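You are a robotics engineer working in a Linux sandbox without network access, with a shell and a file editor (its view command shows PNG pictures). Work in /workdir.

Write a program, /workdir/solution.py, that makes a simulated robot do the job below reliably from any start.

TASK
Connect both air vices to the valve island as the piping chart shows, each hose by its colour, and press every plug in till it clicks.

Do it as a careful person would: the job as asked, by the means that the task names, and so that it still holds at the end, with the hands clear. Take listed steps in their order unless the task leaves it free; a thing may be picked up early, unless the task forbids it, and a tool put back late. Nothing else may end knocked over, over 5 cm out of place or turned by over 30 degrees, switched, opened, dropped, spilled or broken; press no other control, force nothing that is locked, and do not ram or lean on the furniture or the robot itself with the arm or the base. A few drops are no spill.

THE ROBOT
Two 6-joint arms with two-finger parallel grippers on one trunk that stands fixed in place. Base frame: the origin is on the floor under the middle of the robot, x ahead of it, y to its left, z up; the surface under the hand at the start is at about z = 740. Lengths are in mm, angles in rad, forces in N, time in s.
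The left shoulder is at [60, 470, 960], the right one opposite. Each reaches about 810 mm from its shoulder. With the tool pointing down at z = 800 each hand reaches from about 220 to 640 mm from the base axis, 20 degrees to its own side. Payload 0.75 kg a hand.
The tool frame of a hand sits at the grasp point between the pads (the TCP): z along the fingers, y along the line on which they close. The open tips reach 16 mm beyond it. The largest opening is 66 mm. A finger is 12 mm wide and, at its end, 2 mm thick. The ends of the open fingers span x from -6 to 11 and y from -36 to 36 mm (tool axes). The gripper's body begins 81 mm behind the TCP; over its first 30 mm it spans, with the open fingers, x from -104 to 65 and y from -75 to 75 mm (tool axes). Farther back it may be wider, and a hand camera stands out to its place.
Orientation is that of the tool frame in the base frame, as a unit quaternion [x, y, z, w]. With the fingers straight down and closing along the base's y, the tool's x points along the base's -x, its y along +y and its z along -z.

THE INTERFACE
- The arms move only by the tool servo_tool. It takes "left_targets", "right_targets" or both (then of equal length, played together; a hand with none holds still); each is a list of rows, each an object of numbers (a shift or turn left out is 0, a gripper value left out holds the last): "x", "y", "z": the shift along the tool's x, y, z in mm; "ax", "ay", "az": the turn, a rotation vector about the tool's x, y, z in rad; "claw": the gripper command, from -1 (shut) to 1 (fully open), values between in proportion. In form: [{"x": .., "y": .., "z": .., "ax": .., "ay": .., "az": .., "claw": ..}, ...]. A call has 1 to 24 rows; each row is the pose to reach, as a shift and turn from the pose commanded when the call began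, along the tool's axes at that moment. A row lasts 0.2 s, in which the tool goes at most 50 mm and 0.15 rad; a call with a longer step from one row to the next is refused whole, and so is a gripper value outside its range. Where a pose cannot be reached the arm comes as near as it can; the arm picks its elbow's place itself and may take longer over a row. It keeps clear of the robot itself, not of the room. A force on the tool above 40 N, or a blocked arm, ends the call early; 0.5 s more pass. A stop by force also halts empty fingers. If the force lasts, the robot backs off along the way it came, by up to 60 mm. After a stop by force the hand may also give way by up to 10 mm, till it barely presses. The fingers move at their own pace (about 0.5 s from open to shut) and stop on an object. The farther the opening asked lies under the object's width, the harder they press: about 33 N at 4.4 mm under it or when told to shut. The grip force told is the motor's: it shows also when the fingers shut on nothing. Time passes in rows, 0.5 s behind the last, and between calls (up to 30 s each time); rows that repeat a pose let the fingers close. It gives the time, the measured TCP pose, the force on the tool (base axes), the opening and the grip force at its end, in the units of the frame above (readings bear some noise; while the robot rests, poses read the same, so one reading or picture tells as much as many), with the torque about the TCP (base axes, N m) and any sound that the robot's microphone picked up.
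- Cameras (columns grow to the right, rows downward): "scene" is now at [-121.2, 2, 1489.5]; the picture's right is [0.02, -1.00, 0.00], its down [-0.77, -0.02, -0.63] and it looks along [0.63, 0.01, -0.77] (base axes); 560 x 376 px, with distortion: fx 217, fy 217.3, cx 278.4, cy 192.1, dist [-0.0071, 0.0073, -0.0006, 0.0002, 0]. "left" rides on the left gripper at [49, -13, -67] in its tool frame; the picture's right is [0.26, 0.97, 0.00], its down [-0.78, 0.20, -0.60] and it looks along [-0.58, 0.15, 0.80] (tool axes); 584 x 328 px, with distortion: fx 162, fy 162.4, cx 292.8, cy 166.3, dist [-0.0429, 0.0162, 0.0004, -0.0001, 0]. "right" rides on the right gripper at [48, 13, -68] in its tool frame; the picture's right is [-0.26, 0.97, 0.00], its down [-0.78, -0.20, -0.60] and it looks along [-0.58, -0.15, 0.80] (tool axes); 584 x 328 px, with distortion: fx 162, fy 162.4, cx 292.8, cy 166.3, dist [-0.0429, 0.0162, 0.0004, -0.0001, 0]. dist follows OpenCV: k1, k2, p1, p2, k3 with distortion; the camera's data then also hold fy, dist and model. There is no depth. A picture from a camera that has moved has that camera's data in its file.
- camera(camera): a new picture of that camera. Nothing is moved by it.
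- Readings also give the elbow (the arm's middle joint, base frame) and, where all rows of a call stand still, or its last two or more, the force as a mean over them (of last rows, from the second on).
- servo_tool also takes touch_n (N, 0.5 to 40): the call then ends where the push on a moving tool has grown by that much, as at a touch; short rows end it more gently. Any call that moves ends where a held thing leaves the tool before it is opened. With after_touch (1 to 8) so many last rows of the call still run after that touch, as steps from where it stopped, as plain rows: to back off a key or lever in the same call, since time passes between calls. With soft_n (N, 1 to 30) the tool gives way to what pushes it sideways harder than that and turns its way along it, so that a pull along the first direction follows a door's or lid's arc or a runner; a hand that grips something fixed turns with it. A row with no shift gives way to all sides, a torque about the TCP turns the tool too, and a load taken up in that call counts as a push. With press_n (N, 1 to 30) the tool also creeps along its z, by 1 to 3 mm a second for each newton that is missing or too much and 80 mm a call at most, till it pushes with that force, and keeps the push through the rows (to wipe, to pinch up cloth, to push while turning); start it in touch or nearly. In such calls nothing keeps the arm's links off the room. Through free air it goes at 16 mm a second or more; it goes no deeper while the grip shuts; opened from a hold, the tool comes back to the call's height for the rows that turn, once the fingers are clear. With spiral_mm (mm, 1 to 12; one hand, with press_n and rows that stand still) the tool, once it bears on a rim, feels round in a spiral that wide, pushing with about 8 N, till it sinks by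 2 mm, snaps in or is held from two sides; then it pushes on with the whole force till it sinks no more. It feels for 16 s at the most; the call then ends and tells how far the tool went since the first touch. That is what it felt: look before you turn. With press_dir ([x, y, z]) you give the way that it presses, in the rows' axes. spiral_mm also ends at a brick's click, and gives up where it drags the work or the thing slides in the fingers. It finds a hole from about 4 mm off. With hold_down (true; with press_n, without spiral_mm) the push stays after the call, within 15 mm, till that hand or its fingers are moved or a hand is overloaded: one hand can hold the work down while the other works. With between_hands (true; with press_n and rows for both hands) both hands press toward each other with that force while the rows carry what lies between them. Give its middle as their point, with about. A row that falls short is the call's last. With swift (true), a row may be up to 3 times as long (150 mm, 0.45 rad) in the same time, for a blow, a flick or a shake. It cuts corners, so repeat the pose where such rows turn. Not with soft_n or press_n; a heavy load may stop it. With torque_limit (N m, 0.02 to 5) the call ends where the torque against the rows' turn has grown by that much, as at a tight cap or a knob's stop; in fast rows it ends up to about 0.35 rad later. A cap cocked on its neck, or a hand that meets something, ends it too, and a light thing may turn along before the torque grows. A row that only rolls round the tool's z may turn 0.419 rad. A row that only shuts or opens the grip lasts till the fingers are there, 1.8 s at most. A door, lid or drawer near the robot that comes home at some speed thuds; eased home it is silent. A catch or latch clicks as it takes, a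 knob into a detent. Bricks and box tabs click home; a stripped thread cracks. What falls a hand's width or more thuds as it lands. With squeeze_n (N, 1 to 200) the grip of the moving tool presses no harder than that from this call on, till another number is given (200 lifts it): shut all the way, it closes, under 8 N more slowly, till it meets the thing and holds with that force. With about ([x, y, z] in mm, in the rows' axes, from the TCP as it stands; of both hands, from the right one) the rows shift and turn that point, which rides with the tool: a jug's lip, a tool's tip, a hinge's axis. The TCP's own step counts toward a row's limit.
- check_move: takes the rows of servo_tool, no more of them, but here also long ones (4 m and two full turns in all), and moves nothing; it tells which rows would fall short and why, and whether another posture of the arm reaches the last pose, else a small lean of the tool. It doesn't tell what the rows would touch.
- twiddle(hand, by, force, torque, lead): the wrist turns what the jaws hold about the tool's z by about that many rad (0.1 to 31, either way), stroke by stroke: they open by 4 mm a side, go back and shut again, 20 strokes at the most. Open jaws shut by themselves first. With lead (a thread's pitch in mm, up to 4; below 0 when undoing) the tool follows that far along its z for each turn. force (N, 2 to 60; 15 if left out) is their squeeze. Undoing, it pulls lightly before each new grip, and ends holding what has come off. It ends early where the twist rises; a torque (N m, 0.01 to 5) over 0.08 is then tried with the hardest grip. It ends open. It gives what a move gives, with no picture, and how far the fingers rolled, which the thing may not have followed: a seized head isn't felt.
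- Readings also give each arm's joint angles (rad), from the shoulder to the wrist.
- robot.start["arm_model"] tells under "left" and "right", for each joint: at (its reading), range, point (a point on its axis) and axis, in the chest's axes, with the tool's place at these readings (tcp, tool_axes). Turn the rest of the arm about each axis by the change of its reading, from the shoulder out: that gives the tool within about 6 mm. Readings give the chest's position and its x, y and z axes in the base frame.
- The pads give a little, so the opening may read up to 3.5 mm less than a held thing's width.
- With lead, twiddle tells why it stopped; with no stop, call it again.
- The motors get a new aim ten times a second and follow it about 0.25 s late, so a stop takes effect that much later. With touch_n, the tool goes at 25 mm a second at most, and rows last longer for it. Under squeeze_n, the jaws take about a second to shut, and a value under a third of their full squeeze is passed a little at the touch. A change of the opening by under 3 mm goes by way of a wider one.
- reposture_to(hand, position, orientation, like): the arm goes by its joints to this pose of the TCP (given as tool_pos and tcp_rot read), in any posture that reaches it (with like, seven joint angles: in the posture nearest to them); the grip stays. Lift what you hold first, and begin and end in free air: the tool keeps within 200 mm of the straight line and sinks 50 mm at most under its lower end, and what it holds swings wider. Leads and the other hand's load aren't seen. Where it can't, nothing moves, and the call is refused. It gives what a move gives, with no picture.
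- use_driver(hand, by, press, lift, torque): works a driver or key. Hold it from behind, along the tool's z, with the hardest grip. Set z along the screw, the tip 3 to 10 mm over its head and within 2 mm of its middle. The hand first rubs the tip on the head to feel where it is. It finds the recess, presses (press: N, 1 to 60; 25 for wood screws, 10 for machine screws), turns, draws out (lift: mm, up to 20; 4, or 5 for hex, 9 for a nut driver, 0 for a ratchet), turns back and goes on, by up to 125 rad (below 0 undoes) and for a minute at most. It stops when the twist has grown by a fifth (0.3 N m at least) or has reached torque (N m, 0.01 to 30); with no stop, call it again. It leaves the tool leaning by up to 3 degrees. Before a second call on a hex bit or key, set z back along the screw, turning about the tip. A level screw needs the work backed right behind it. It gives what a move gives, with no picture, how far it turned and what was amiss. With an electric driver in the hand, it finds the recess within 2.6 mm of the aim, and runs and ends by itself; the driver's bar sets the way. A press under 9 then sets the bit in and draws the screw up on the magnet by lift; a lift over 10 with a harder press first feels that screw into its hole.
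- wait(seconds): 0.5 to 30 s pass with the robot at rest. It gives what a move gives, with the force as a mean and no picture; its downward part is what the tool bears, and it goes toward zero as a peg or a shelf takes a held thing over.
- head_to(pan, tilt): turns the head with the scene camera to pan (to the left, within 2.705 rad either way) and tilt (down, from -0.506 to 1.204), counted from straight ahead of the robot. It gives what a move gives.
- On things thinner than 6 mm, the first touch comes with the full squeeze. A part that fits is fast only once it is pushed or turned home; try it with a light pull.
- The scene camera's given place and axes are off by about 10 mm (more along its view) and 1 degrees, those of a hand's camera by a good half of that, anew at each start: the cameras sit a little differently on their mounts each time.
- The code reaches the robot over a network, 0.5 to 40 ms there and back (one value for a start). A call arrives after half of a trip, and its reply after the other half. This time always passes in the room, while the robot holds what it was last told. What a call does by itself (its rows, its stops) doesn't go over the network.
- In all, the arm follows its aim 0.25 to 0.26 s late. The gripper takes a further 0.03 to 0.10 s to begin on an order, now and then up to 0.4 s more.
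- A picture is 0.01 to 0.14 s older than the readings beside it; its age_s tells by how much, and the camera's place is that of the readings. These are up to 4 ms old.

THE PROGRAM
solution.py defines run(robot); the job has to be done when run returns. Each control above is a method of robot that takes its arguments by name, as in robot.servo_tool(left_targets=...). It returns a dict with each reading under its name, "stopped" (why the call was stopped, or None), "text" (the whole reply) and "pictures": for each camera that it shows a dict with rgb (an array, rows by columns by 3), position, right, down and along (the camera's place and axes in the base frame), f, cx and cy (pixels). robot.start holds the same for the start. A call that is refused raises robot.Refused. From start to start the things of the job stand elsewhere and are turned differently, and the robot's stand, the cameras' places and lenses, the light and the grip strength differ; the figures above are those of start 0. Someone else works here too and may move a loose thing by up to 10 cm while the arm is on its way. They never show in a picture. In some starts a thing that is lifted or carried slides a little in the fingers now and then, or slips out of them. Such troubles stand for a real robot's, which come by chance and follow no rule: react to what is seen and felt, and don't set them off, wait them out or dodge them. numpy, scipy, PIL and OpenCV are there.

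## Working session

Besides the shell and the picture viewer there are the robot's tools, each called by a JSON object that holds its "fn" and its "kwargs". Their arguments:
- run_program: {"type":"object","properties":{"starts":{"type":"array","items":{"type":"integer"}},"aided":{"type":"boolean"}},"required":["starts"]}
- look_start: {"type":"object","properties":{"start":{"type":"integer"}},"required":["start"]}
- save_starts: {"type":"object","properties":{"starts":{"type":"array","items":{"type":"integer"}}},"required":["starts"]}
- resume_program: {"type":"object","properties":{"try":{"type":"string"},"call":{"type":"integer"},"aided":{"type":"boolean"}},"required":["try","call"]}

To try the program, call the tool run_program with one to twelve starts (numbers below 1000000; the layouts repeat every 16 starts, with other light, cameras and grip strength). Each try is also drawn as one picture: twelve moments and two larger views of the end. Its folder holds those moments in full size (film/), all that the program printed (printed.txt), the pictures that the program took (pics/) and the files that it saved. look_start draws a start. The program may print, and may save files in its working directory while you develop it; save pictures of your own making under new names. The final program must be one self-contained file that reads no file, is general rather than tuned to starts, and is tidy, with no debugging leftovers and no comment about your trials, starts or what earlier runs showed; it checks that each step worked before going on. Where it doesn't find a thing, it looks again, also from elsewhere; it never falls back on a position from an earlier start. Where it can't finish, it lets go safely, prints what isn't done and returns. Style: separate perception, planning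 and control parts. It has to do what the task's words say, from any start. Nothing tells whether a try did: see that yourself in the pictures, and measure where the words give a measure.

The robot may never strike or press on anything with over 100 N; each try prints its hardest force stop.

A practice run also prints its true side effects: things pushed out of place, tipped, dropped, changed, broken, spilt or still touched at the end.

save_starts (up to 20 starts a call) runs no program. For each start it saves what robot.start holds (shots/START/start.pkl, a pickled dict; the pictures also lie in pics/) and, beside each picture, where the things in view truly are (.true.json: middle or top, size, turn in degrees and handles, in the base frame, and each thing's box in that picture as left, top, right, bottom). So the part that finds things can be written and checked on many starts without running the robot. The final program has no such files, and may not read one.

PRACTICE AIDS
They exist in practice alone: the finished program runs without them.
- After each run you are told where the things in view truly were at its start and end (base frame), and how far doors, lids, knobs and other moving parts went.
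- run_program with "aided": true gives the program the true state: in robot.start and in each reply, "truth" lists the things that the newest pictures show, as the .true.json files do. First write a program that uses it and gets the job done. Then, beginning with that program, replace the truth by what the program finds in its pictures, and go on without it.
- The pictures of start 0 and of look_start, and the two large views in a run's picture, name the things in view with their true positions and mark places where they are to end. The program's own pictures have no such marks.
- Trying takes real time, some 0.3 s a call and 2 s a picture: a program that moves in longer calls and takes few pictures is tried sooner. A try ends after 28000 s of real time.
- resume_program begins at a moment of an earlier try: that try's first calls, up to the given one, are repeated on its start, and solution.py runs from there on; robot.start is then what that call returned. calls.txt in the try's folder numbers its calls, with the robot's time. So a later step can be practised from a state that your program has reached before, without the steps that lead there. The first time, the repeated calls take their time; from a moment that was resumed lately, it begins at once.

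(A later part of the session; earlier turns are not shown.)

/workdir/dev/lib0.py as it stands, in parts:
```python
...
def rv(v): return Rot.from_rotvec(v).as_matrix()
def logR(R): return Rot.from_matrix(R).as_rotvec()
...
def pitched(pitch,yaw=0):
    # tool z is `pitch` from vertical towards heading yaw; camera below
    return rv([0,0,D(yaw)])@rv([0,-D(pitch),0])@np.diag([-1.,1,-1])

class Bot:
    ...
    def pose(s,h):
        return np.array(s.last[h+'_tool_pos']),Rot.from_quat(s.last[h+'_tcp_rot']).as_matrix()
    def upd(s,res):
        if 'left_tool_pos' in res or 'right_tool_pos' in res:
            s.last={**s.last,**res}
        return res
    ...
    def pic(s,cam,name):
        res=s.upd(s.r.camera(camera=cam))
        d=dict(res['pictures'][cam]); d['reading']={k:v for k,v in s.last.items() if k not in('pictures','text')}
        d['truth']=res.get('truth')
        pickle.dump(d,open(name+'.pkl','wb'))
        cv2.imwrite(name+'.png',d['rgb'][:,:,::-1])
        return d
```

{"fn": "run_program", "kwargs": {"starts": [2], "aided": true}}

```text
start 2: the program ran to its end; ended at 46 s after 63 calls; force stops 0; side effects: none; picture: runs/003_start2/film.png
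truly, at the start (base frame, mm): blue air hose middle [246.0, -37.0, 744.0]; blue hose plug middle [261.0, 175.0, 748.0], turned -152.0 degrees; blue hose plug middle [230.0, -250.0, 748.0], turned -130.0 degrees; yellow air hose middle [332.0, -3.0, 744.0]; yellow hose plug middle [321.0, 210.0, 748.0], turned 167.0 degrees; yellow hose plug middle [321.0, -214.0, 748.0], turned 42.0 degrees; blue air hose middle [334.0, 68.0, 748.0]; blue hose plug middle [350.0, 278.0, 748.0], turned 1.0 degrees; blue hose plug middle [272.0, -135.0, 749.0], turned 160.0 degrees; yellow air hose middle [401.0, 32.0, 744.0]; yellow hose plug middle [408.0, 245.0, 748.0], turned -151.0 degrees; yellow hose plug middle [395.0, -181.0, 748.0], turned -150.0 degrees; piping chart middle [714.0, -28.0, 873.0], turned -86.0 degrees
truly, at the end (base frame, mm): blue air hose middle [246.0, -37.0, 744.0]; blue hose plug middle [261.0, 175.0, 748.0], turned -152.0 degrees; blue hose plug middle [230.0, -250.0, 748.0], turned -130.0 degrees; yellow air hose middle [332.0, -3.0, 744.0]; yellow hose plug middle [321.0, 210.0, 748.0], turned 167.0 degrees; yellow hose plug middle [321.0, -214.0, 748.0], turned 42.0 degrees; blue air hose middle [334.0, 68.0, 748.0]; blue hose plug middle [350.0, 278.0, 748.0], turned 1.0 degrees; blue hose plug middle [272.0, -135.0, 749.0], turned 160.0 degrees; yellow air hose middle [401.0, 32.0, 744.0]; yellow hose plug middle [408.0, 245.0, 748.0], turned -151.0 degrees; yellow hose plug middle [395.0, -181.0, 748.0], turned -150.0 degrees; piping chart middle [714.0, -28.0, 873.0], turned -86.0 degrees
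401.2, -155.4, 885.4] q [-0.583, 0.696, 0.266, 0.324] F [-10.3, -4.9, 2.1] M [-0.2, -0.15, -0.11] w 66.1 0.1 J [0.485, 0.295, 0.0, 2.073, 1.382, 0.653, -2.03] stop None
 left t 19.8 pos [381.1, 102.3, 869.0] q [0.001, 0.986, 0.012, 0.165] F [8.5, -10.8, -2.8] M [0.13, 0.1, 0.05] w 0.0 25.7 J [0.969, 0.468, 0.0, 1.6, -0.356, 0.932, 1.159] stop None
 left t 20.9 pos [381.0, 102.3, 869.2] q [0.001, 0.986, 0.012, 0.165] F [6.9, -9.2, -3.4] M [0.06, 0.05, 0.04] w 15.9 0.0 J [0.969, 0.466, 0.0, 1.602, -0.356, 0.932, 1.159] stop None
0 1 [0.  0.  0.1] [0. 0. 0.] [6.7, -7.8, -3.4]
0 1 [0.  0.1 0.1] [0. 0. 0.] [3.0, -5.7, -4.3]
0 1 [0.2 0.3 0.3] [0. 0. 0.] [1.1, -2.1, -4.5]
0 1 [1.4 0.9 0.4] [0. 0. 0.] [-1.0, 1.4, -3.2]
0 2 [1.7 0.1 0.6] [-0.09 -0.11 -0.13] [-4.4, 5.9, -4.3]
0 2 [ 2.3 -1.7  2.5] [-0.49 -0.23  0.15] [-6.5, 7.4, -4.5]
0 -1 [ 0.2 -0.1  0.3] [0. 0. 0.] [-1.9, 3.0, -2.1]
0 -1 [ 0.  -0.1  0.1] [0. 0. 0.] [6.1, -6.7, -1.4]
0 -1 [-0.1  0.   0. ] [0. 0. 0.] [3.9, -5.4, -1.0]
0 -1 [-0.4 -0.3  0. ] [0. 0. 0.] [3.7, -4.7, -1.6]
0 -2 [-2.  -1.4  0.2] [-0.11 -0.   -0.02] [7.0, -9.2, -3.0]
0 -2 [-2.   0.5 -1.7] [0.23 0.11 0.04] [8.9, -12.2, -1.8]
1 1 [-0.2  0.1 -0.1] [ 0.09 -0.    0.13] [8.8, -12.5, -2.4]
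1 1 [-1.5  2.  -2.1] [ 0.26  0.34 -0.18] [10.7, -14.8, -2.4]
1 1 [-0.5  0.9  0. ] [ 0.11 -0.    0.02] [9.6, -15.3, -2.2]
1 1 [ 0.1  0.3 -0.1] [-0.11  0.   -0.02] [9.4, -14.8, -2.9]
1 2 [0.3 1.2 0.1] [-0.02 -0.    0.11] [9.9, -15.6, -3.3]
1 2 [-0.2  2.8  0.1] [0. 0. 0.] [8.9, -14.9, -2.3]
1 -1 [-0.1  0.3  0. ] [0. 0. 0.] [6.1, -8.9, -3.6]
1 -1 [0.  0.  0.1] [0. 0. 0.] [1.3, -1.1, -4.8]
1 -1 [ 0.  -0.1  0.3] [0. 0. 0.] [-1.2, 3.5, -4.6]
1 -1 [-0.3 -0.4 -0.2] [-0.11 -0.   -0.02] [-0.3, 1.7, -5.1]
1 -2 [ 0.3 -2.2  2.2] [-0.23 -0.23 -0.04] [-5.0, 8.9, -4.4]
1 -2 [ 0.1 -3.3  3.1] [-0.23 -0.23 -0.04] [-5.4, 9.5, -3.9]
2 1 [ 0.2 -0.2  0.5] [0. 0. 0.] [-6.2, 10.4, -4.8]
2 1 [0.2 0.  0.2] [0. 0. 0.] [-4.5, 7.9, -2.8]
2 1 [0.  0.  0.2] [0. 0. 0.] [-1.9, 5.2, -3.6]
2 1 [-0.1  0.4  0.1] [0.11 0.   0.02] [-1.4, 4.4, -4.6]
2 2 [-0.3  0.6  0.4] [0.23 0.11 0.04] [-2.3, 3.1, -4.8]
2 2 [-0.9  0.7  0.1] [0.34 0.11 0.06] [-3.1, 6.1, -6.1]
2 -1 [ 0.  -0.2  0.3] [-0.11 -0.   -0.02] [-3.2, 4.7, -5.8]
2 -1 [ 0.2 -0.2  0.2] [0. 0. 0.] [-3.3, 5.0, -5.3]
2 -1 [ 0.3 -0.4  0. ] [-0.11 -0.11 -0.02] [-0.1, -0.5, -1.6]
2 -1 [ 0.2 -0.4  0.1] [-0.11  0.   -0.02] [1.3, -1.3, -1.2]
2 -2 [ 0.2 -0.5  0.3] [-0.23 -0.11 -0.04] [1.1, -0.5, 1.1]
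2 -2 [ 0.2 -0.4  0.1] [-0.11 -0.   -0.02] [0.5, -1.2, 1.1]
```

```bash
cd /workdir/runs/003_start2; ls . pics film; head -c 4500 printed.txt | cut -c1-260; head -5 calls.txt | cut -c1-300
cat > /workdir/dev/mont.py <<'EOF'
import sys,cv2,numpy as np
# mont.py out cols scale files...
out,cols,sc=sys.argv[1],int(sys.argv[2]),float(sys.argv[3])
ims=[]
for f in sys.argv[4:]:
    crop=None
    if '@' in f:
        f,c=f.split('@'); crop=list(map(int,c.split(',')))
    im=cv2.imread(f)
    if crop: im=im[crop[1]:crop[3],crop[0]:crop[2]]
    im=cv2.resize(im,None,fx=sc,fy=sc,interpolation=cv2.INTER_CUBIC if sc>=1 else cv2.INTER_AREA)
    cv2.putText(im,f.split('/')[-1][:-4],(3,12),0,0.4,(0,255,0),1)
    ims.append(im)
H=max(i.shape[0] for i in ims); W=max(i.shape[1] for i in ims)
rows=(len(ims)+cols-1)//cols
g=np.zeros((rows*H,cols*W,3),np.uint8)
for k,i in enumerate(ims): g[k//cols*H:k//cols*H+i.shape[0],k%cols*W:k%cols*W+i.shape[1]]=i
cv2.imwrite(out,g)
EOF
python3 /workdir/dev/mont.py /workdir/v/a.png 2 1 l0.png l1.png l2.png l3.png l4.png l5.png l6.png r0.png lshut.png lhalf.png
```

```text
.:
calls.txt
film
film.png
l0.pkl
l0.png
l1.pkl
l1.png
l2.pkl
l2.png
l3.pkl
l3.png
l4.pkl
l4.png
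l5.pkl
l5.png
l6.pkl
l6.png
lhalf.pkl
lhalf.png
lshut.pkl
lshut.png
pics
printed.txt
r0.pkl
r0.png
r1.pkl
r1.png
s0.pkl
s0.png
s1.pkl
s1.png
solution.py

film:
00_0s.png
01_4s.png
02_4s.png
03_10s.png
04_15s.png
05_18s.png
06_24s.png
07_29s.png
08_35s.png
09_41s.png
10_46s.png
11_46s.png

pics:
000_left.json
000_left.png
000_right.json
000_right.png
000_scene.json
000_scene.png
003_scene.json
003_scene.png
004_scene.json
004_scene.png
006_left.json
006_left.png
008_left.json
008_left.png
010_left.json
010_left.png
013_left.json
013_left.png
015_left.json
015_left.png
017_left.json
017_left.png
019_left.json
019_left.png
023_right.json
023_right.png
024_scene.json
024_scene.png
026_left.json
026_left.png
027_right.json
027_right.png
029_left.json
029_left.png
['stopped', 'text', 't', 'left_tool_pos', 'left_tcp_rot', 'left_ft_force', 'left_moment', 'left_width', 'left_grasp_force', 'left_joint angles', 'left_elbow', 'right_tool_pos', 'right_tcp_rot', 'right_ft_force', 'right_moment', 'right_width', 'right_grasp_forc
t: 2.7
left_tool_pos: [329.7, 379.0, 997.4]
left_tcp_rot: [-0.002, 1.0, 0.001, -0.007]
left_ft_force: [11.6, -3.9, 3.6]
left_moment: [0.16, 0.27, 0.02]
left_width: 66.1
left_grasp_force: 0.0
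left_joint angles: [0.323, -0.211, 0.0, 2.012, 0.003, 1.356, 0.325]
left_elbow: [56.1, 471.1, 1266.1]
right_tool_pos: [330.9, -377.4, 999.1]
right_tcp_rot: [-0.002, 1.0, 0.004, -0.001]
right_ft_force: [10.8, 4.3, 1.6]
right_moment: [0.03, -0.28, -0.04]
right_width: 66.1
right_grasp_force: 0.1
right_joint angles: [0.323, -0.216, 0.0, 2.012, 0.009, 1.346, 0.318]
right_elbow: [54.0, -471.9, 1266.0]
left joints allow a turn about the tool's z of: [3.316, -2.618]
right joints allow a turn about the tool's z of: [2.618, -3.316]
chest position: [0.0, 0.1, 960.1]
chest axes: [[1.0, 0.0, 0.0], [0.0, 1.0, 0.0], [0.0, 0.0, 1.0]]
head pan, tilt: [0.208, 0.944]
['stopped', 'text', 't', 'left_tool_pos', 'left_tcp_rot', 'left_ft_force', 'left_moment', 'left_width', 'left_grasp_force', 'left_joint angles', 'left_elbow', 'right_tool_pos', 'right_tcp_rot', 'right_ft_force', 'right_moment', 'right_width', 'right_grasp_forc
t: 3.9
left_tool_pos: [329.6, 380.6, 997.7]
left_tcp_rot: [-0.002, 1.0, -0.002, -0.006]
left_ft_force: [11.7, -4.5, 4.7]
left_moment: [0.21, 0.33, -0.03]
left_width: 66.1
left_grasp_force: 0.1
left_joint angles: [0.314, -0.215, 0.0, 2.016, 0.009, 1.353, 0.314]
left_elbow: [55.2, 472.0, 1265.8]
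right_tool_pos: [330.7, -378.5, 999.1]
right_tcp_rot: [-0.001, 1.0, 0.004, -0.002]
right_ft_force: [9.9, 5.2, 1.1]
right_moment: [0.05, -0.28, -0.03]
right_width: 66.1
right_grasp_force: 0.1
right_joint angles: [0.319, -0.218, 0.0, 2.014, 0.009, 1.346, 0.316]
right_elbow: [54.0, -471.9, 1266.0]
chest position: [0.0, 0.1, 960.1]
chest axes: [[1.0, 0.0, 0.0], [0.0, 1.0, 0.0], [0.0, 0.0, 1.0]]
head pan, tilt: [0.0, 0.901] []
taken ['stopped', 'text', 'taken', 'truth', 'pictures']
[480, 210, 900] left t 6.2 pos [476.4, 211.3, 905.4] q [0.001, 0.985, 0.0, 0.173] F [-10.8, 9.1, -0.2] M [0.2, 0.3, 0.11] w 66.1 0.1 J [0.639, 0.361, 0.0, 1.642, -0.267, 0.873, 0.78] stop None
  err [-3.6  1.3  5.4] [ 0.01989708  0.07696678 -0.11284194]
[490, 210, 850] left t 7.3 pos [498.0, 206.5, 855.5] q [-0.006, 0.938, -0.004, 0.348] F [3.6, -3.8, 3.8] M [0.2, 0.04, 0.24] w 66.1 0.0 J [0.707, 0.436, 0.0, 1.862, -1.061, 0.503, 1.592] stop None
  err [ 8.  -3.5  5.5] [-0.66555643 -0.70991008  0.48907746]
[500, 210, 835] left t 8.4 pos [500.6, 208.0, 833.6] q [0.001, 0.887, -0.002, 0.461] F [3.5, -2.3, 3.4] M [-0.14, 0.22, -0.1] w 66.1 0.0 J [0.756, 0.527, 0.0, 1.977, -1.815, 0.613, 2.361] stop None
  err [ 0.6 -2.  -1.4] [-0.15042859  0.0755455  -0.2075423 ]
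[490, 100, 850] left t 9.8 pos [485.8, 104.7, 842.0] q [0.009, 0.939, 0.007, 0.343] F [-8.9, 12.2, 1.9] M [-0.18, -0.07, -0.19] w 66.1 0.0 J [0.89, 0.635, 0.0, 1.545, -0.901, 0.7, 1.504] stop None
  err [-4.2  4.7 -8. ] [ 1.10680046 -0.1326935  -0.69496821]
[490, 30, 850] left t 10.9 pos [489.4, 32.0, 851.2] q [0.0, 0.94, 0.002, 0.342] F [-10.4, 17.0, 1.2] M [-0.18, -0.12, -0.2] w 66.1 0.0 J [0.969, 0.805, 0.0, 1.18, -0.763, 0.88, 1.388] stop None
  err [-0.6  2.   1.2] [0.21530069 0.01421202 0.07836304]
[500, 30, 835] left t 12.0 pos [504.6, 25.8, 839.6] q [-0.01, 0.887, -0.004, 0.461] F [2.5, -5.0, 4.5] M [0.18, 0.03, 0.34] w 66.1 0.1 J [1.007, 0.871, 0.0, 1.234, -1.194, 0.84, 1.798] stop None
  err [ 4.6 -4.2  4.6] [-0.93599695  0.0755427   0.80504433]
[480, 30, 900] left t 13.8 pos [475.5, 30.1, 894.8] q [0.005, 0.984, 0.004, 0.175] F [-17.5, 21.3, -2.9] M [-0.17, -0.27, -0.07] w 66.1 0.1 J [0.906, 0.84, 0.0, 0.845, -0.293, 1.253, 0.956] stop None
  err [-4.5  0.1 -5.2] [ 0.55119684 -0.16871938 -0.48492375]
 right t 18.4 pos [401.2, -155.4, 885.4] q [-0.583, 0.696, 0.266, 0.324] F [-10.3, -4.9, 2.1] M [-0.2, -0.15, -0.11] w 66.1 0.1 J [0.485, 0.295, 0.0, 2.073, 1.382, 0.653, -2.03] stop None
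 left t 19.8 pos [381.1, 102
1 2.7 s servo_tool
2 3.9 s head_to
3 3.9 s camera
4 3.9 s camera
5 6.2 s servo_tool
```

View /workdir/v/a.png

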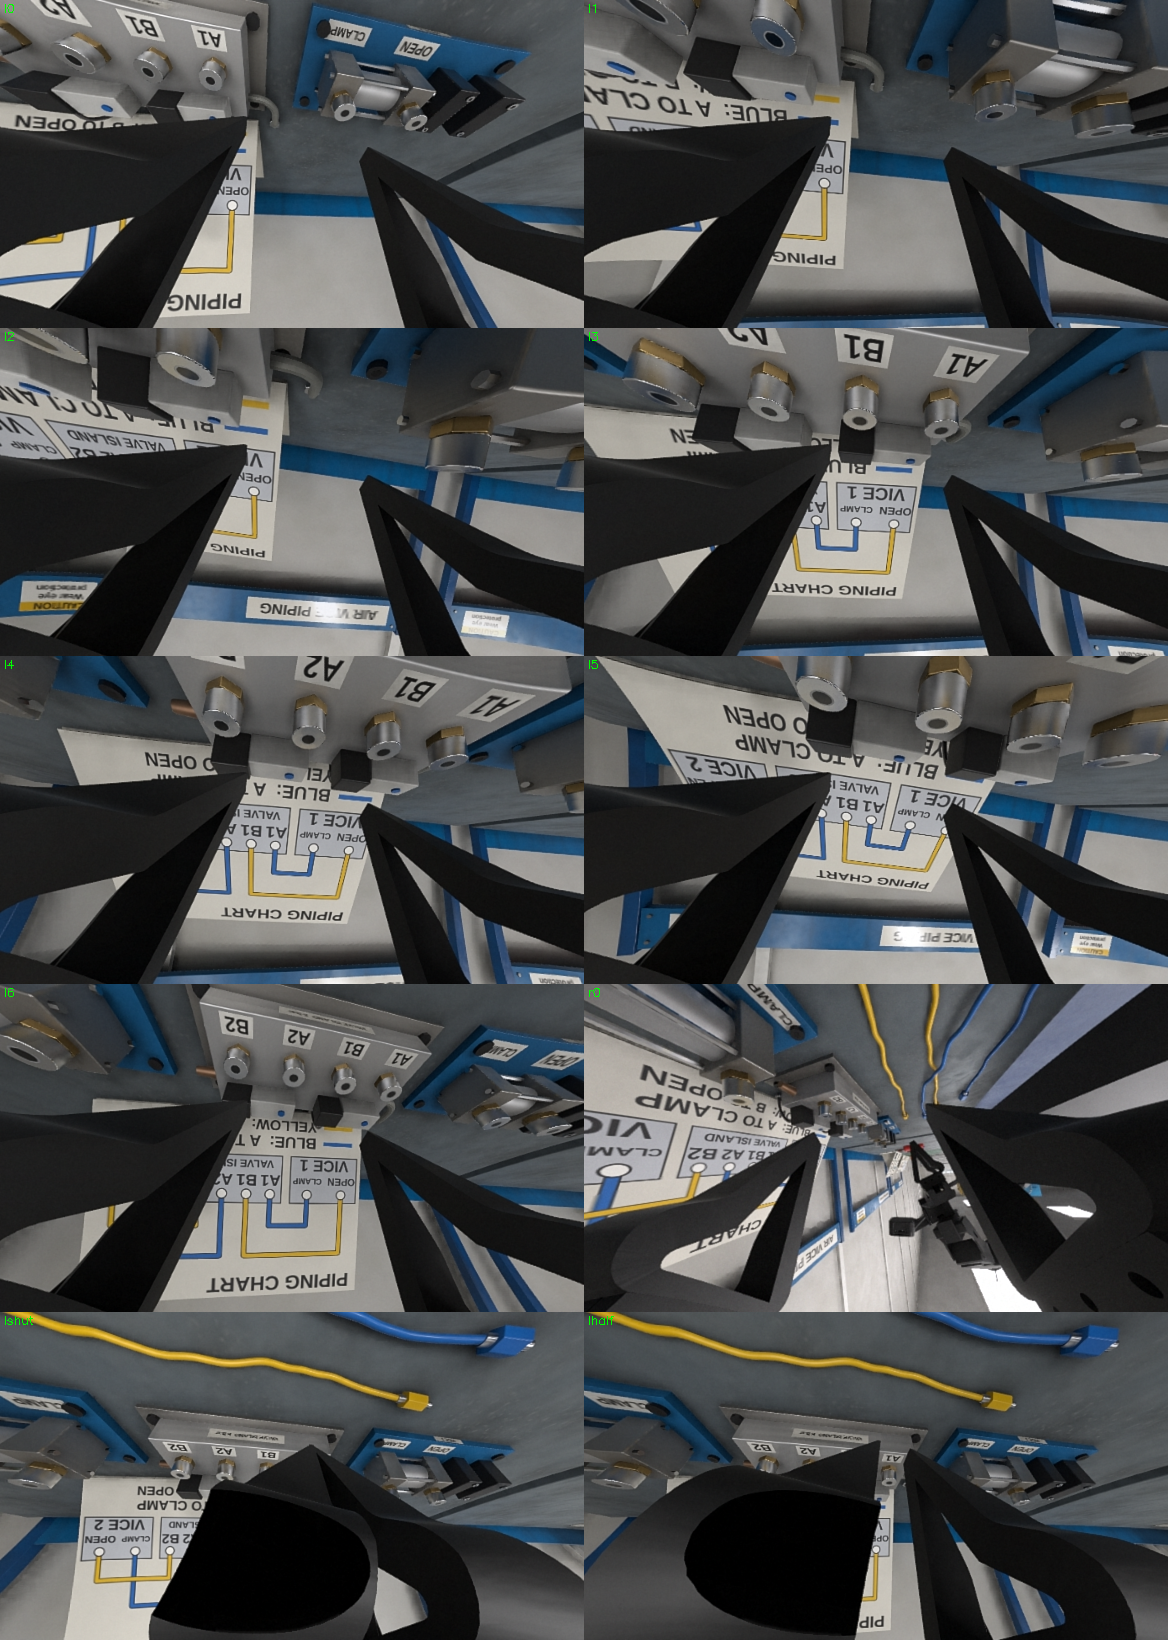

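View /workdir/runs/003_start2/film.png

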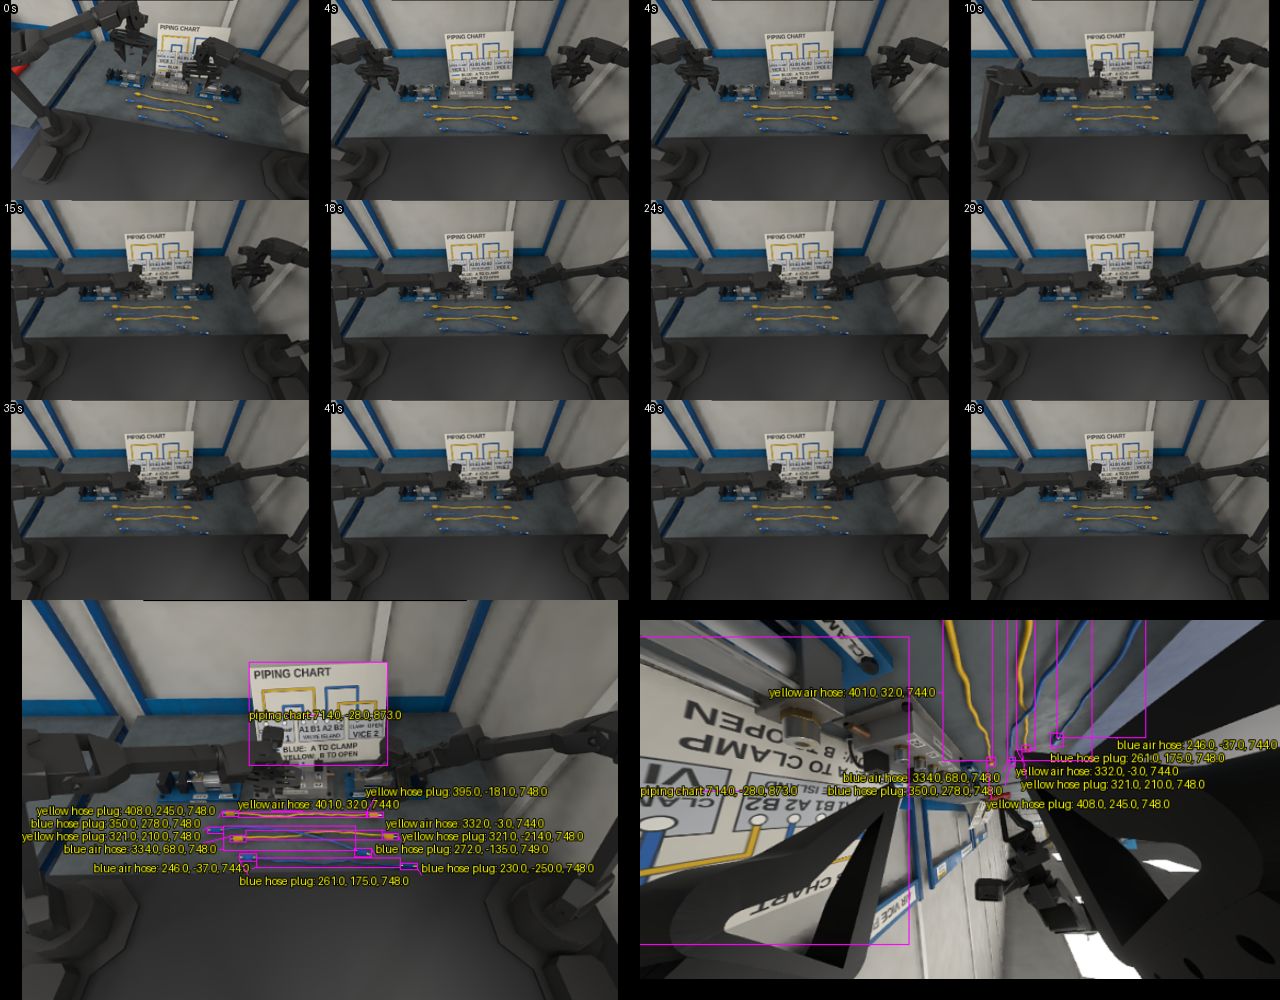

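```bash
cd /workdir/runs/003_start2; python3 - <<'EOF'
import cv2,numpy as np
a=cv2.resize(cv2.imread('s0.png')[130:270,120:400],None,fx=4,fy=4,interpolation=cv2.INTER_CUBIC)
b=cv2.resize(cv2.imread('lshut.png')[0:110,380:560],None,fx=4,fy=4,interpolation=cv2.INTER_CUBIC)
c=cv2.resize(cv2.imread('r0.png')[140:300,280:420],None,fx=2.75,fy=2.75,interpolation=cv2.INTER_CUBIC)
g=np.zeros((1000,1120,3),np.uint8); g[:560]=a; g[560:,:720]=b; g[560:,725:725+385]=c
cv2.imwrite('/workdir/v/a.png',g)
EOF
```

```text
(no output)
```

View /workdir/v/a.png

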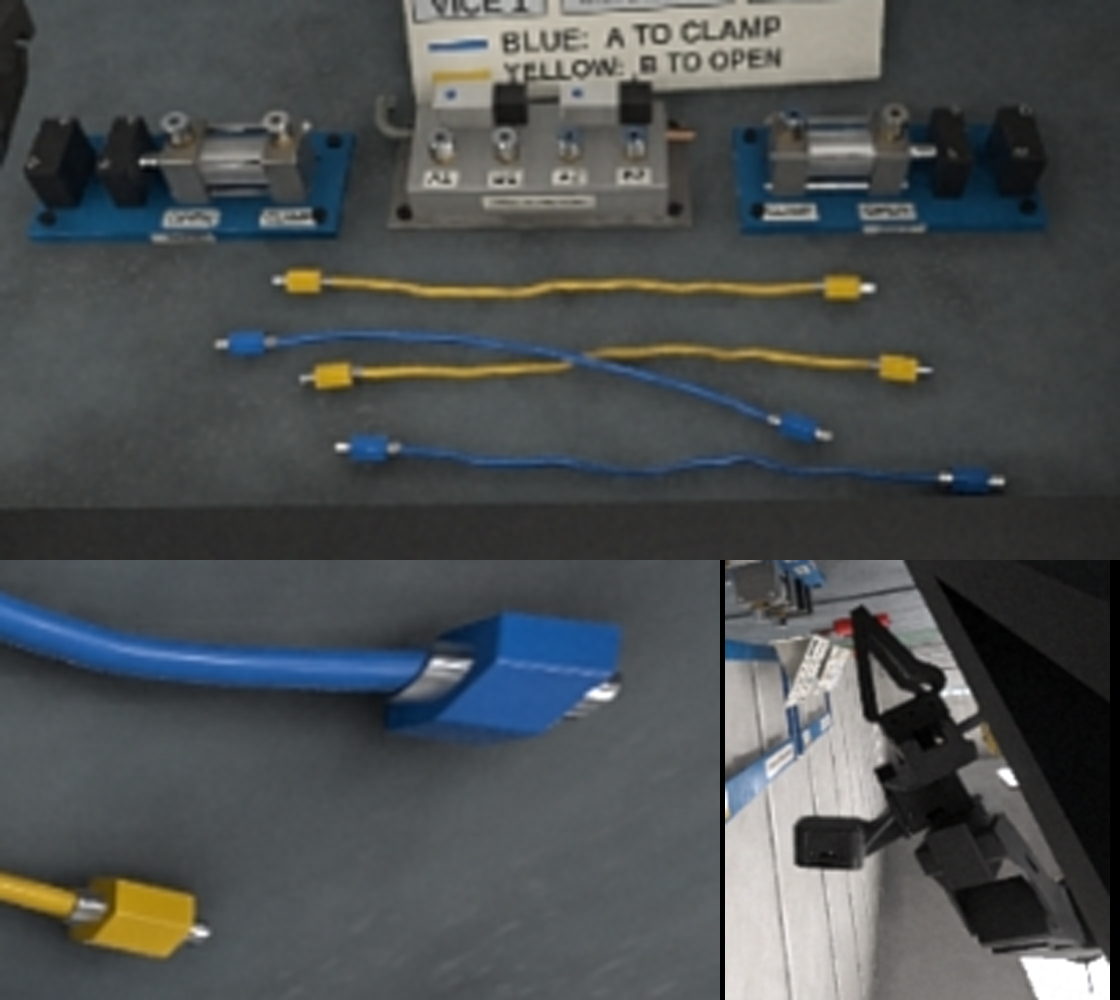

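```bash
cd /workdir/dev; cat > cam0.py <<'EOF'
class Cam:
    def __init__(s,d):
        s.rgb=d['rgb']; s.p=np.array(d['position'],float)
        s.R=np.column_stack([d['right'],d['down'],d['along']])
        s.K=np.array([[d['f'],0,d['cx']],[0,d.get('fy',d['f']),d['cy']],[0,0,1.]]); s.dist=np.array(d.get('dist',[0]*5),float)
    def proj(s,P):
        P=np.atleast_2d(np.asarray(P,float)); c=(P-s.p)@s.R
        return cv2.projectPoints(c.reshape(-1,1,3),np.zeros(3),np.zeros(3),s.K,s.dist)[0].reshape(-1,2)
    def ray(s,uv):
        uv=np.atleast_2d(np.asarray(uv,float))
        n=cv2.undistortPointsIter(uv.reshape(-1,1,2),s.K,s.dist,None,None,(3,30,1e-8)).reshape(-1,2)
        r=np.c_[n,np.ones(len(n))]@s.R.T
        return r/np.linalg.norm(r,axis=1,keepdims=True)
    def onz(s,uv,z):
        r=s.ray(uv); return s.p+r*((z-s.p[2])/r[:,2:3])
def tri(obs):
    A=np.zeros((3,3)); b=np.zeros(3)
    for c,uv in obs:
        r=c.ray(uv)[0]; M=np.eye(3)-np.outer(r,r); A+=M; b+=M@c.p
    P=np.linalg.solve(A,b)
    return P,[np.round(c.proj(P)[0]-uv,1) for c,uv in obs]
def load(f): return Cam(pickle.load(open(f,'rb')))
EOF
cat > t1.py <<'EOF'
exec(open('lib0.py').read()); exec(open('cam0.py').read())
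d='../runs/003_start2/'
L={n:load(d+n+'.pkl') for n in 'l0 l1 l2 l3 l4 l5 l6 s0'.split()}
off={'l0':(0,0),'l1':(584,0),'l2':(0,328),'l3':(584,328),'l4':(0,656),'l5':(584,656),'l6':(0,984)}
obs={'A1':dict(l0=(210,80),l1=(775,39),l2=(187,373),l3=(942,430),l4=(446,761),l6=(390,1094)),
'B1':dict(l0=(149,72),l3=(860,420),l4=(383,752),l5=(1030,746),l6=(344,1086)),
'A2':dict(l0=(73,60),l3=(769,410),l4=(309,739),l5=(938,723),l6=(294,1077)),
'B2':dict(l3=(658,396),l4=(221,725),l5=(822,696),l6=(235,1068)),
'C1':dict(l0=(344,112),l1=(998,115),l3=(1112,476)),'O1':dict(l0=(414,123),l1=(1103,131))}
for k,o in obs.items():
    P,res=tri([(L[n],np.array(uv)-off[n]) for n,uv in o.items()]); print(k,P.round(1),res)
s=L['s0']
for n,uv,z in [('O1',(175,121),815),('C1',(276,120),815),('A1',(441,137),795),('B1',(505,136),795),('A2',(570,136),795),('B2',(635,135),795),('C2',(790,119),815),('O2',(895,111),815)]:
    print(n,s.onz(np.array(uv)/4+[120,130]-0.375,z).round(1))
for uv in [(303,281),(842,288),(246,343),(333,375),(898,368),(368,447),(968,479)]:
    print(s.onz(np.array(uv)/4+[120,130]-0.375,748).round(1))
for z in (800,820,833,850): print(z,s.onz([[0/4+120,509/4+130],[1100/4+120,493/4+130]],z).round(1))
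EOF
python3 t1.py
```

```text
A1 [497.8 138.6 791.6] [array([ 14.2, -15.9]), array([  3. , -12.3]), array([-26.7,  -6.3]), array([-12.4,   5.5]), array([-11.7,  15.9]), array([0.2, 6.8])]
B1 [493.9  83.8 798.5] [array([  8.5, -26.7]), array([-10.1,   0.6]), array([-7. , 10.7]), array([-26.5,  21.9]), array([3.3, 2.9])]
A2 [495.3  33.8 805.2] [array([  9., -32.]), array([-7.1,  1.3]), array([-4.9, 12.9]), array([-26.8,  29. ]), array([4.3, 3.9])]
B2 [497.1 -17.8 802.4] [array([  2.8, -12.3]), array([0.4, 2.4]), array([-21.9,  17. ]), array([ 8.1, -1.3])]
C1 [489.7 268.7 808. ] [array([  9.5, -10. ]), array([-7.5, -6.3]), array([-20.2,  14. ])]
O1 [487.5 344.8 806. ] [array([ 4.7, -4.2]), array([-14.4,   4.8])]
O1 [[545.6 375.8 815. ]]
C1 [[546.7 293.3 815. ]]
A1 [[546.7 160.8 795. ]]
B1 [[547.8 107.6 795. ]]
A2 [[547.7  53.5 795. ]]
B2 [[ 5.488e+02 -6.000e-01  7.950e+02]]
C2 [[ 547.5 -127.4  815. ]]
O2 [[ 556.6 -214.7  815. ]]
[[432.5 266.  748. ]]
[[ 425.3 -165.7  748. ]]
[[373.  299.4 748. ]]
[[344.  227.6 748. ]]
[[ 349.9 -199.7  748. ]]
[[283.  192.4 748. ]]
[[ 257.2 -236.2  748. ]]
800 [[ 208.3  409.7  800. ]
 [ 219.2 -304.8  800. ]]
820 [[ 198.7  397.8  820. ]
 [ 209.3 -295.9  820. ]]
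833 [[ 192.5  390.   833. ]
 [ 202.9 -290.2  833. ]]
850 [[ 184.3  379.9  850. ]
 [ 194.4 -282.7  850. ]]
```

```bash
cd /workdir/dev; cat > kin0.py <<'EOF'
SIDE={'left':1.,'right':-1.}
LO=np.array([-3.05,-1.81,0.035,-3.05,-1.83,-3.05]); HI=np.array([3.05,1.22,3.106,3.05,2.199,3.05])
def Rz(a): c,s=np.cos(a),np.sin(a); return np.array([[c,-s,0],[s,c,0],[0,0,1]])
def Ry(a): c,s=np.cos(a),np.sin(a); return np.array([[c,0,s],[0,1,0],[-s,0,c]])
def chain(h,q):
    s=SIDE[h]; p=np.array([60,470*s,960.]); pts=[];axs=[]
    R=Rz(-s*q[0]); pts.append(p); axs.append(-s*R[:,2])
    R=R@Ry(q[1]); pts.append(p); axs.append(R[:,1]); p=p+R@[59.55,0,300]
    R=R@Ry(q[2]); pts.append(p); axs.append(R[:,1]); p=p+R@[0,0,300.]
    R=R@Rz(-s*q[3]); pts.append(p); axs.append(-s*R[:,2])
    R=R@Ry(q[4]); pts.append(p); axs.append(R[:,1])
    R=R@Rz(-s*q[5]); pts.append(p); axs.append(-s*R[:,2]); p=p+R@[0,0,199.7]
    return p,R,np.array(pts),np.array(axs)
def fk(h,q): return chain(h,q)[:2]
def jac(h,q):
    p,R,pts,axs=chain(h,q); return np.vstack([np.cross(axs,p-pts).T,axs.T])
def ik(h,p,R):
    s=SIDE[h]; w=p-199.7*R[:,2]-[60,470*s,960.]
    q1=-s*np.arctan2(w[1],w[0]); r=np.hypot(w[0],w[1]); d=np.linalg.norm(w); L1=np.hypot(59.55,300); L2=300.
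    if d>L1+L2-3 or d<120: return []
    a=np.arctan2(r,w[2])-np.arccos((L1*L1+d*d-L2*L2)/(2*L1*d)); e=np.pi-np.arccos((L1*L1+L2*L2-d*d)/(2*L1*L2))
    o=np.arctan2(59.55,300); q2=a-o; q3=e+o
    M=(Rz(-s*q1)@Ry(q2+q3)).T@R
    out=[]
    for sg in (1,-1):
        q5=sg*np.arccos(np.clip(M[2,2],-1,1)); q4=-s*np.arctan2(sg*M[1,2],sg*M[0,2]); q6=-s*np.arctan2(sg*M[2,1],-sg*M[2,0])
        q=np.array([q1,q2,q3,q4,q5,q6])
        if np.all(q>LO) and np.all(q<HI): out.append(q)
    return out
def joints(l,h): return np.delete(np.array(l[h+'_joint angles']),2)
class Bot2(Bot):
    def __init__(s,robot):
        Bot.__init__(s,robot); s.cmd={h:s.pose(h) for h in SIDE}; s.hist=[]
    def send(s,h,poses,claw=None,**kw):
        for k in range(0,len(poses),24):
            p0,R0=s.cmd[h]; rows=[]
            for p,R in poses[k:k+24]:
                row=dict(zip(['x','y','z','ax','ay','az'],map(float,np.r_[R0.T@(p-p0),logR(R0.T@R)])))
                if claw is not None: row['claw']=claw
                rows.append(row)
            res=s.upd(s.r.servo_tool(**{h+'_targets':rows},**kw))
            s.cmd[h]=poses[k:k+24][-1]
            s.hist.append((h,s.cmd[h],{k:v for k,v in s.last.items() if k not in('pictures',)}))
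            if res['stopped']:
                print('STOP',res['stopped']); s.cmd[h]=s.pose(h); break
        return res
    def jmove(s,h,q,hold=1,**kw):
        qm=joints(s.last,h); q0=min(ik(h,*s.cmd[h]) or [qm],key=lambda a:np.abs(a-qm).sum())
        fine=[fk(h,q0+(q-q0)*f) for f in np.linspace(0,1,21)]
        n=max(max(np.linalg.norm(a[0]-b[0])/35,np.linalg.norm(logR(a[1].T@b[1]))/0.13) for a,b in zip(fine,fine[1:]))*20
        n=int(np.ceil(n))+1
        poses=[fk(h,q0+(q-q0)*f) for f in np.linspace(0,1,n+1)[1:]]
        return s.send(h,poses+[poses[-1]]*hold,**kw)
    def lmove(s,h,p,R,step=30,hold=1,**kw):
        p0,R0=s.cmd[h]; w=logR(R@R0.T); p=np.array(p,float)
        n=int(np.ceil(max(np.linalg.norm(p-p0)/step,np.linalg.norm(w)/0.12,1)))
        poses=[(p0+(p-p0)*f,rv(w*f)@R0) for f in np.linspace(0,1,n+1)[1:]]
        return s.send(h,poses+[poses[-1]]*hold,**kw)
EOF
cat > e2.py <<'EOF'
def run(robot):
    b=Bot2(robot); rng=np.random.default_rng(1)
    park={h:ik(h,np.array([300,430*SIDE[h],1020.]),pitched(0))[0] for h in SIDE}
    for h in SIDE: b.jmove(h,park[h])
    b.upd(robot.head_to(pan=0,tilt=0.9)); b.pic('scene','s0')
    for h in SIDE:
        s=SIDE[h]; k=0
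        while k<32:
            p=np.array([rng.uniform(280,520),s*rng.uniform(-100,330),rng.uniform(900,1000)])
            R=rv([0,0,rng.uniform(-1.7,1.7)])@pitched(rng.uniform(-40,45))@rv([rng.normal()*0.25,0,0])
            sol=ik(h,p,R)
            if not sol: continue
            q=sol[0]
            if q[4]<0.35 or abs(q[3])>2 or abs(q[5])>2.8 or q[2]<0.6: continue
            c=p+R@[49,0,-67]; al=R@[-0.58,0.15*s,0.8]
            if al[2]>-0.25: continue
            g=c+al*(760-c[2])/al[2]
            if not(330<g[0]<750 and abs(g[1]-40)<250): continue
            q0=joints(b.last,h)
            path=[fk(h,q0+(q-q0)*f) for f in np.linspace(0,1,12)]
            if min(a[0][2] for a in path)<885 or max(a[0][0] for a in path)>560 or min((a[0]+a[1]@[-104,0,-90])[2] for a in path)<885: continue
            b.jmove(h,q); d=b.pic(h,f'{h[0]}{k:02d}'); k+=1
            print(h,k,np.round(np.degrees(joints(b.last,h)-q),2),np.round(b.pose(h)[0]-fk(h,joints(b.last,h))[0],1))
        b.jmove(h,park[h])
    pickle.dump(b.hist,open('hist.pkl','wb'))
EOF
cat lib0.py kin0.py e2.py > ../solution.py
```

```text
(no output)
```

{"fn": "run_program", "kwargs": {"starts": [2,5], "aided": true}}

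```text
start 2: the program ran to its end; ended at 206 s after 136 calls; force stops 0; side effects: none; picture: runs/004_start2/film.png
truly, at the start (base frame, mm): blue air hose middle [246.0, -37.0, 744.0]; blue hose plug middle [261.0, 175.0, 748.0], turned -152.0 degrees; blue hose plug middle [230.0, -250.0, 748.0], turned -130.0 degrees; yellow air hose middle [332.0, -3.0, 744.0]; yellow hose plug middle [321.0, 210.0, 748.0], turned 167.0 degrees; yellow hose plug middle [321.0, -214.0, 748.0], turned 42.0 degrees; blue air hose middle [334.0, 68.0, 748.0]; blue hose plug middle [350.0, 278.0, 748.0], turned 1.0 degrees; blue hose plug middle [272.0, -135.0, 749.0], turned 160.0 degrees; yellow air hose middle [401.0, 32.0, 744.0]; yellow hose plug middle [408.0, 245.0, 748.0], turned -151.0 degrees; yellow hose plug middle [395.0, -181.0, 748.0], turned -150.0 degrees; piping chart middle [714.0, -28.0, 873.0], turned -86.0 degrees
truly, at the end (base frame, mm): blue air hose middle [246.0, -37.0, 744.0]; blue hose plug middle [261.0, 175.0, 748.0], turned -152.0 degrees; blue hose plug middle [230.0, -250.0, 748.0], turned -130.0 degrees; yellow air hose middle [332.0, -3.0, 744.0]; yellow hose plug middle [321.0, 210.0, 748.0], turned 167.0 degrees; yellow hose plug middle [321.0, -214.0, 748.0], turned 42.0 degrees; blue air hose middle [334.0, 68.0, 748.0]; blue hose plug middle [350.0, 278.0, 748.0], turned 1.0 degrees; blue hose plug middle [272.0, -135.0, 749.0], turned 160.0 degrees; yellow air hose middle [401.0, 32.0, 744.0]; yellow hose plug middle [408.0, 245.0, 748.0], turned -151.0 degrees; yellow hose plug middle [395.0, -181.0, 748.0], turned -150.0 degrees
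   0.49 -0.02 -0.49] [ 0.   0.1 -0.2]
left 26 [-0.31  1.38 -0.39  0.39  0.25 -0.02] [-0.2 -0.1 -0.2]
left 27 [-0.17  1.51 -0.69  0.36  0.68 -0.41] [ 0.2 -0.1  0.6]
left 28 [-0.11  0.22 -0.29  0.1   0.43  0.04] [-0.  -0.7  0.8]
left 29 [ 0.17  0.75  0.42  0.33 -0.34  0.09] [ 0.1 -0.4  0.2]
left 30 [-0.32  1.73 -0.79  0.28  0.54 -0.6 ] [-0.2 -0.4 -0.3]
left 31 [ 0.05  1.12 -0.45 -0.27  0.39  0.69] [-0.1 -0.  -0.2]
left 32 [-0.07 -0.49  0.41  0.37 -0.2   0.  ] [ 0.1 -0.1  0. ]
right 1 [-0.36 -1.1   1.37  0.55 -0.5  -0.06] [ 0.3 -0.2  0.4]
right 2 [-0.21 -0.79  0.58  0.23 -0.11  0.19] [-0.2  0.8  0.5]
right 3 [ 0.04 -0.33 -0.16 -0.21  0.07 -0.04] [-0.3 -0.1 -0.1]
right 4 [ 0.01  1.31 -0.17 -0.01 -0.03 -0.46] [-0.2  0.1  0.1]
right 5 [-0.21  0.76  0.12  0.64  0.3  -1.06] [0.4 0.1 0.3]
right 6 [-0.3  -0.89  1.05  0.65 -0.58  0.19] [ 0.  -0.4 -0.4]
right 7 [ 0.14  1.69 -0.28  0.21 -0.24 -0.11] [-0.1 -0.   0.5]
right 8 [-0.1   1.16 -0.18  0.14  0.29 -0.51] [ 0.7 -0.1  0.4]
right 9 [ 0.08  1.4   0.24 -0.37  0.13 -0.15] [ 0.2 -0.4 -0.3]
right 10 [ 0.03  0.67 -0.92 -0.37 -0.05  0.59] [-0.2 -0.2 -0. ]
right 11 [-0.18  1.05  0.14  0.41  0.24  0.09] [0.2 0.5 0.2]
right 12 [-0.27  0.87  0.01  0.81  0.09 -1.02] [-0.1 -0.  -0.4]
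right 13 [-0.15 -0.77  0.69  0.19  0.   -0.09] [ 0.  -0.   0.3]
right 14 [-0.07 -0.68  0.34  0.31 -0.24  0.12] [-0.2 -0.2 -0.5]
right 15 [ 0.13  1.28 -0.32 -0.03  0.51  0.33] [-0.  -0.3 -1. ]
right 16 [-0.23  1.35 -0.14  0.16  0.25 -0.34] [0.3 0.6 0.9]
right 17 [ 0.01  0.9  -0.03  0.11 -0.47 -0.43] [-0.2 -0.2 -0.4]
right 18 [-0.02 -1.01  0.98  0.2  -0.39 -0.06] [-0.1  0.1 -0.2]
right 19 [ 0.11 -0.47 -0.05 -0.14  0.2   0.26] [ 0.1  0.2 -0.3]
right 20 [-0.17  1.44 -0.27  0.24  0.11  0.09] [-0.2  0.3 -0.5]
right 21 [ 0.07  1.57 -0.58  0.19 -0.11  0.11] [0.1 0.  0.2]
right 22 [-0.06  1.24  0.02  0.36  0.39 -0.18] [0.3 0.3 0.4]
right 23 [ 0.03 -0.86  0.88  0.23 -0.39  0.  ] [ 0.  -0.1 -0.2]
right 24 [-0.13  1.83 -0.73  0.34  0.55 -0.34] [ 0.2 -0.4 -0.1]
right 25 [-0.22  0.71  0.19  0.89 -0.18 -0.75] [ 0.   0.2 -0.3]
right 26 [-0.42  0.65 -0.22  0.65 -0.35 -0.72] [-0.2 -0.3 -0.8]
right 27 [-0.06 -0.25 -0.02  0.33  0.12  0.04] [ 0.4  0.4 -0.2]
right 28 [ 0.1   1.51 -0.53  0.14  0.18  0.31] [-0.1  0.   0.1]
right 29 [-0.29 -0.7   0.48  0.7   0.33 -0.57] [-0.2 -0.5 -0.4]
right 30 [ 0.11  0.86 -0.12  0.01 -0.36 -0.02] [ 0.1 -0.1 -0.1]
right 31 [ 0.08 -1.    0.93 -0.29 -0.08 -0.01] [ 0.2 -0.3  0.3]
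right 32 [-0.05  1.06 -0.45 -0.05  0.4   0.44] [0.2 0.2 0.4]

start 5: the program ran to its end; ended at 212 s after 136 calls; force stops 0; side effects: none; picture: runs/004_start5/film.png
truly, at the start (base frame, mm): blue air hose middle [223.0, 19.0, 744.0]; blue hose plug middle [222.0, 232.0, 748.0], turned -148.0 degrees; blue hose plug middle [224.0, -194.0, 748.0], turned -126.0 degrees; yellow air hose middle [330.0, -56.0, 744.0]; yellow hose plug middle [316.0, 157.0, 748.0], turned -145.0 degrees; yellow hose plug middle [344.0, -269.0, 748.0], turned -144.0 degrees; blue air hose middle [357.0, 76.0, 744.0]; blue hose plug middle [342.0, 288.0, 748.0], turned -144.0 degrees; blue hose plug middle [372.0, -137.0, 748.0], turned -122.0 degrees; yellow air hose middle [414.0, 3.0, 744.0]; yellow hose plug middle [425.0, 216.0, 748.0], turned -152.0 degrees; yellow hose plug middle [403.0, -210.0, 748.0], turned -151.0 degrees
truly, at the end (base frame, mm): blue air hose middle [223.0, 19.0, 744.0]; blue hose plug middle [222.0, 232.0, 748.0], turned -148.0 degrees; blue hose plug middle [224.0, -194.0, 748.0], turned -126.0 degrees; yellow air hose middle [330.0, -56.0, 744.0]; yellow hose plug middle [316.0, 157.0, 748.0], turned -145.0 degrees; yellow hose plug middle [344.0, -269.0, 748.0], turned -144.0 degrees; blue air hose middle [357.0, 76.0, 744.0]; blue hose plug middle [342.0, 288.0, 748.0], turned -144.0 degrees; blue hose plug middle [372.0, -137.0, 748.0], turned -122.0 degrees; yellow air hose middle [414.0, 3.0, 744.0]; yellow hose plug middle [425.0, 216.0, 748.0], turned -152.0 degrees; yellow hose plug middle [403.0, -210.0, 748.0], turned -151.0 degrees
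0.26  0.09 -0.09] [-0.2  0.1  0.2]
left 26 [-0.31  1.66 -0.68  0.39  0.65 -0.13] [-0.1 -0.1 -0.7]
left 27 [ 0.23  0.7  -0.29  0.13  0.57  0.22] [-0.1  0.2 -0.4]
left 28 [-0.16 -0.12 -0.12  0.1   0.6  -0.25] [ 0.5  0.7 -0.3]
left 29 [-0.12  1.21 -0.39  0.5   0.52  0.21] [-0.1  0.2 -0.1]
left 30 [-0.2   1.85 -0.62  0.11  0.43 -0.25] [ 0.  -0.3 -0.2]
left 31 [-0.06  1.41 -0.56 -0.27  0.56  0.58] [-0.1 -0.   0. ]
left 32 [-0.07 -0.89  0.75  0.2  -0.2  -0.11] [ 0.1 -0.1 -0.1]
right 1 [-0.24 -0.93  0.68  0.43  0.3  -0.18] [-0.2 -0.2 -0.4]
right 2 [-0.1  -0.5   0.18  0.35  0.   -0.1 ] [ 0.1  0.4 -0.2]
right 3 [ 0.16  0.01 -0.56 -0.1   0.41 -0.15] [ 0.3 -0.2  0.4]
right 4 [ 0.13  1.71 -0.45 -0.24  0.48 -0.17] [ 0.   0.1 -0.1]
right 5 [ 0.08  1.34 -0.51  0.24  0.53 -0.2 ] [-0.1 -0.2 -0. ]
right 6 [-0.24  0.03 -0.38  0.53  0.11 -0.1 ] [-0.2  0.1 -0.3]
right 7 [-0.03  1.98 -0.68 -0.19  0.56 -0.11] [0.1 0.2 0. ]
right 8 [-0.1   1.84 -0.58  0.43  0.69 -0.39] [-0.3  0.2  0.4]
right 9 [-0.09  1.69  0.18  0.14  0.13 -0.26] [ 0.5 -0.   0.3]
right 10 [-0.03  0.95 -0.81 -0.08  0.07 -0.04] [ 0.1 -0.1  0.3]
right 11 [-0.07  0.82  0.26  0.41 -0.16 -0.2 ] [ 0.4  0.  -0. ]
right 12 [ 0.02  1.27 -0.33  0.52  0.37 -0.16] [-0.2  0.1  0.2]
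right 13 [-0.03 -0.37  0.06 -0.09  0.12  0.14] [-0.2 -0.2 -0.1]
right 14 [ 0.16  0.12 -0.52  0.31  0.27  0.29] [0.4 0.1 0.5]
right 15 [ 0.01  1.51 -0.15 -0.03  0.45  0.04] [-0.6  0.4  0. ]
right 16 [-0.18  1.87 -0.54 -0.13  0.54 -0.12] [-0.3  0.9  1.1]
right 17 [-0.16  1.65 -0.61  0.23  0.04 -0.55] [0.1 0.2 0.1]
right 18 [-0.2  -0.61  0.47  0.2  -0.39 -0.06] [-0.2  0.4 -0.2]
right 19 [-0.06 -0.76  0.64 -0.03 -0.49  0.15] [0.1 0.  0.2]
right 20 [-0.17  1.84 -0.67  0.12  0.79  0.03] [-0.3  0.2 -0.5]
right 21 [-0.1   1.75 -0.58  0.31  0.    0.05] [ 0.4 -0.1  0.3]
right 22 [ 0.17  1.64 -0.2   0.24  0.39 -0.01] [ 0.  -0.4 -0.2]
right 23 [-0.09 -0.75  0.48  0.06 -0.16 -0.34] [ 0.3 -0.3  0.2]
right 24 [ 0.22  1.83 -0.61  0.34  0.38  0.06] [ 0.2 -0.5 -0.2]
right 25 [-0.22  1.23 -0.44  0.54  0.23 -0.35] [-0.3  0.  -0.5]
right 26 [ 0.1   0.88 -0.22  0.36 -0.12  0.19] [ 0.4 -0.1 -0.1]
right 27 [-0.18 -0.31 -0.02  0.22  0.01 -0.31] [ 0.3 -0.  -0.1]
right 28 [ 0.1   1.63 -0.3   0.02  0.18 -0.04] [0.3 0.1 0.6]
right 29 [-0.18 -0.47  0.42  0.41  0.56 -0.52] [ 0.2 -0.   0.7]
right 30 [ 0.    1.26 -0.12 -0.1  -0.65  0.09] [-0.4  0.3  0.1]
right 31 [-0.04 -0.54  0.36 -0.12  0.03 -0.24] [ 0.7 -0.  -0.4]
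right 32 [-0.16  1.46 -0.45  0.12  0.4   0.04] [ 0.3 -0.3  0. ]
```

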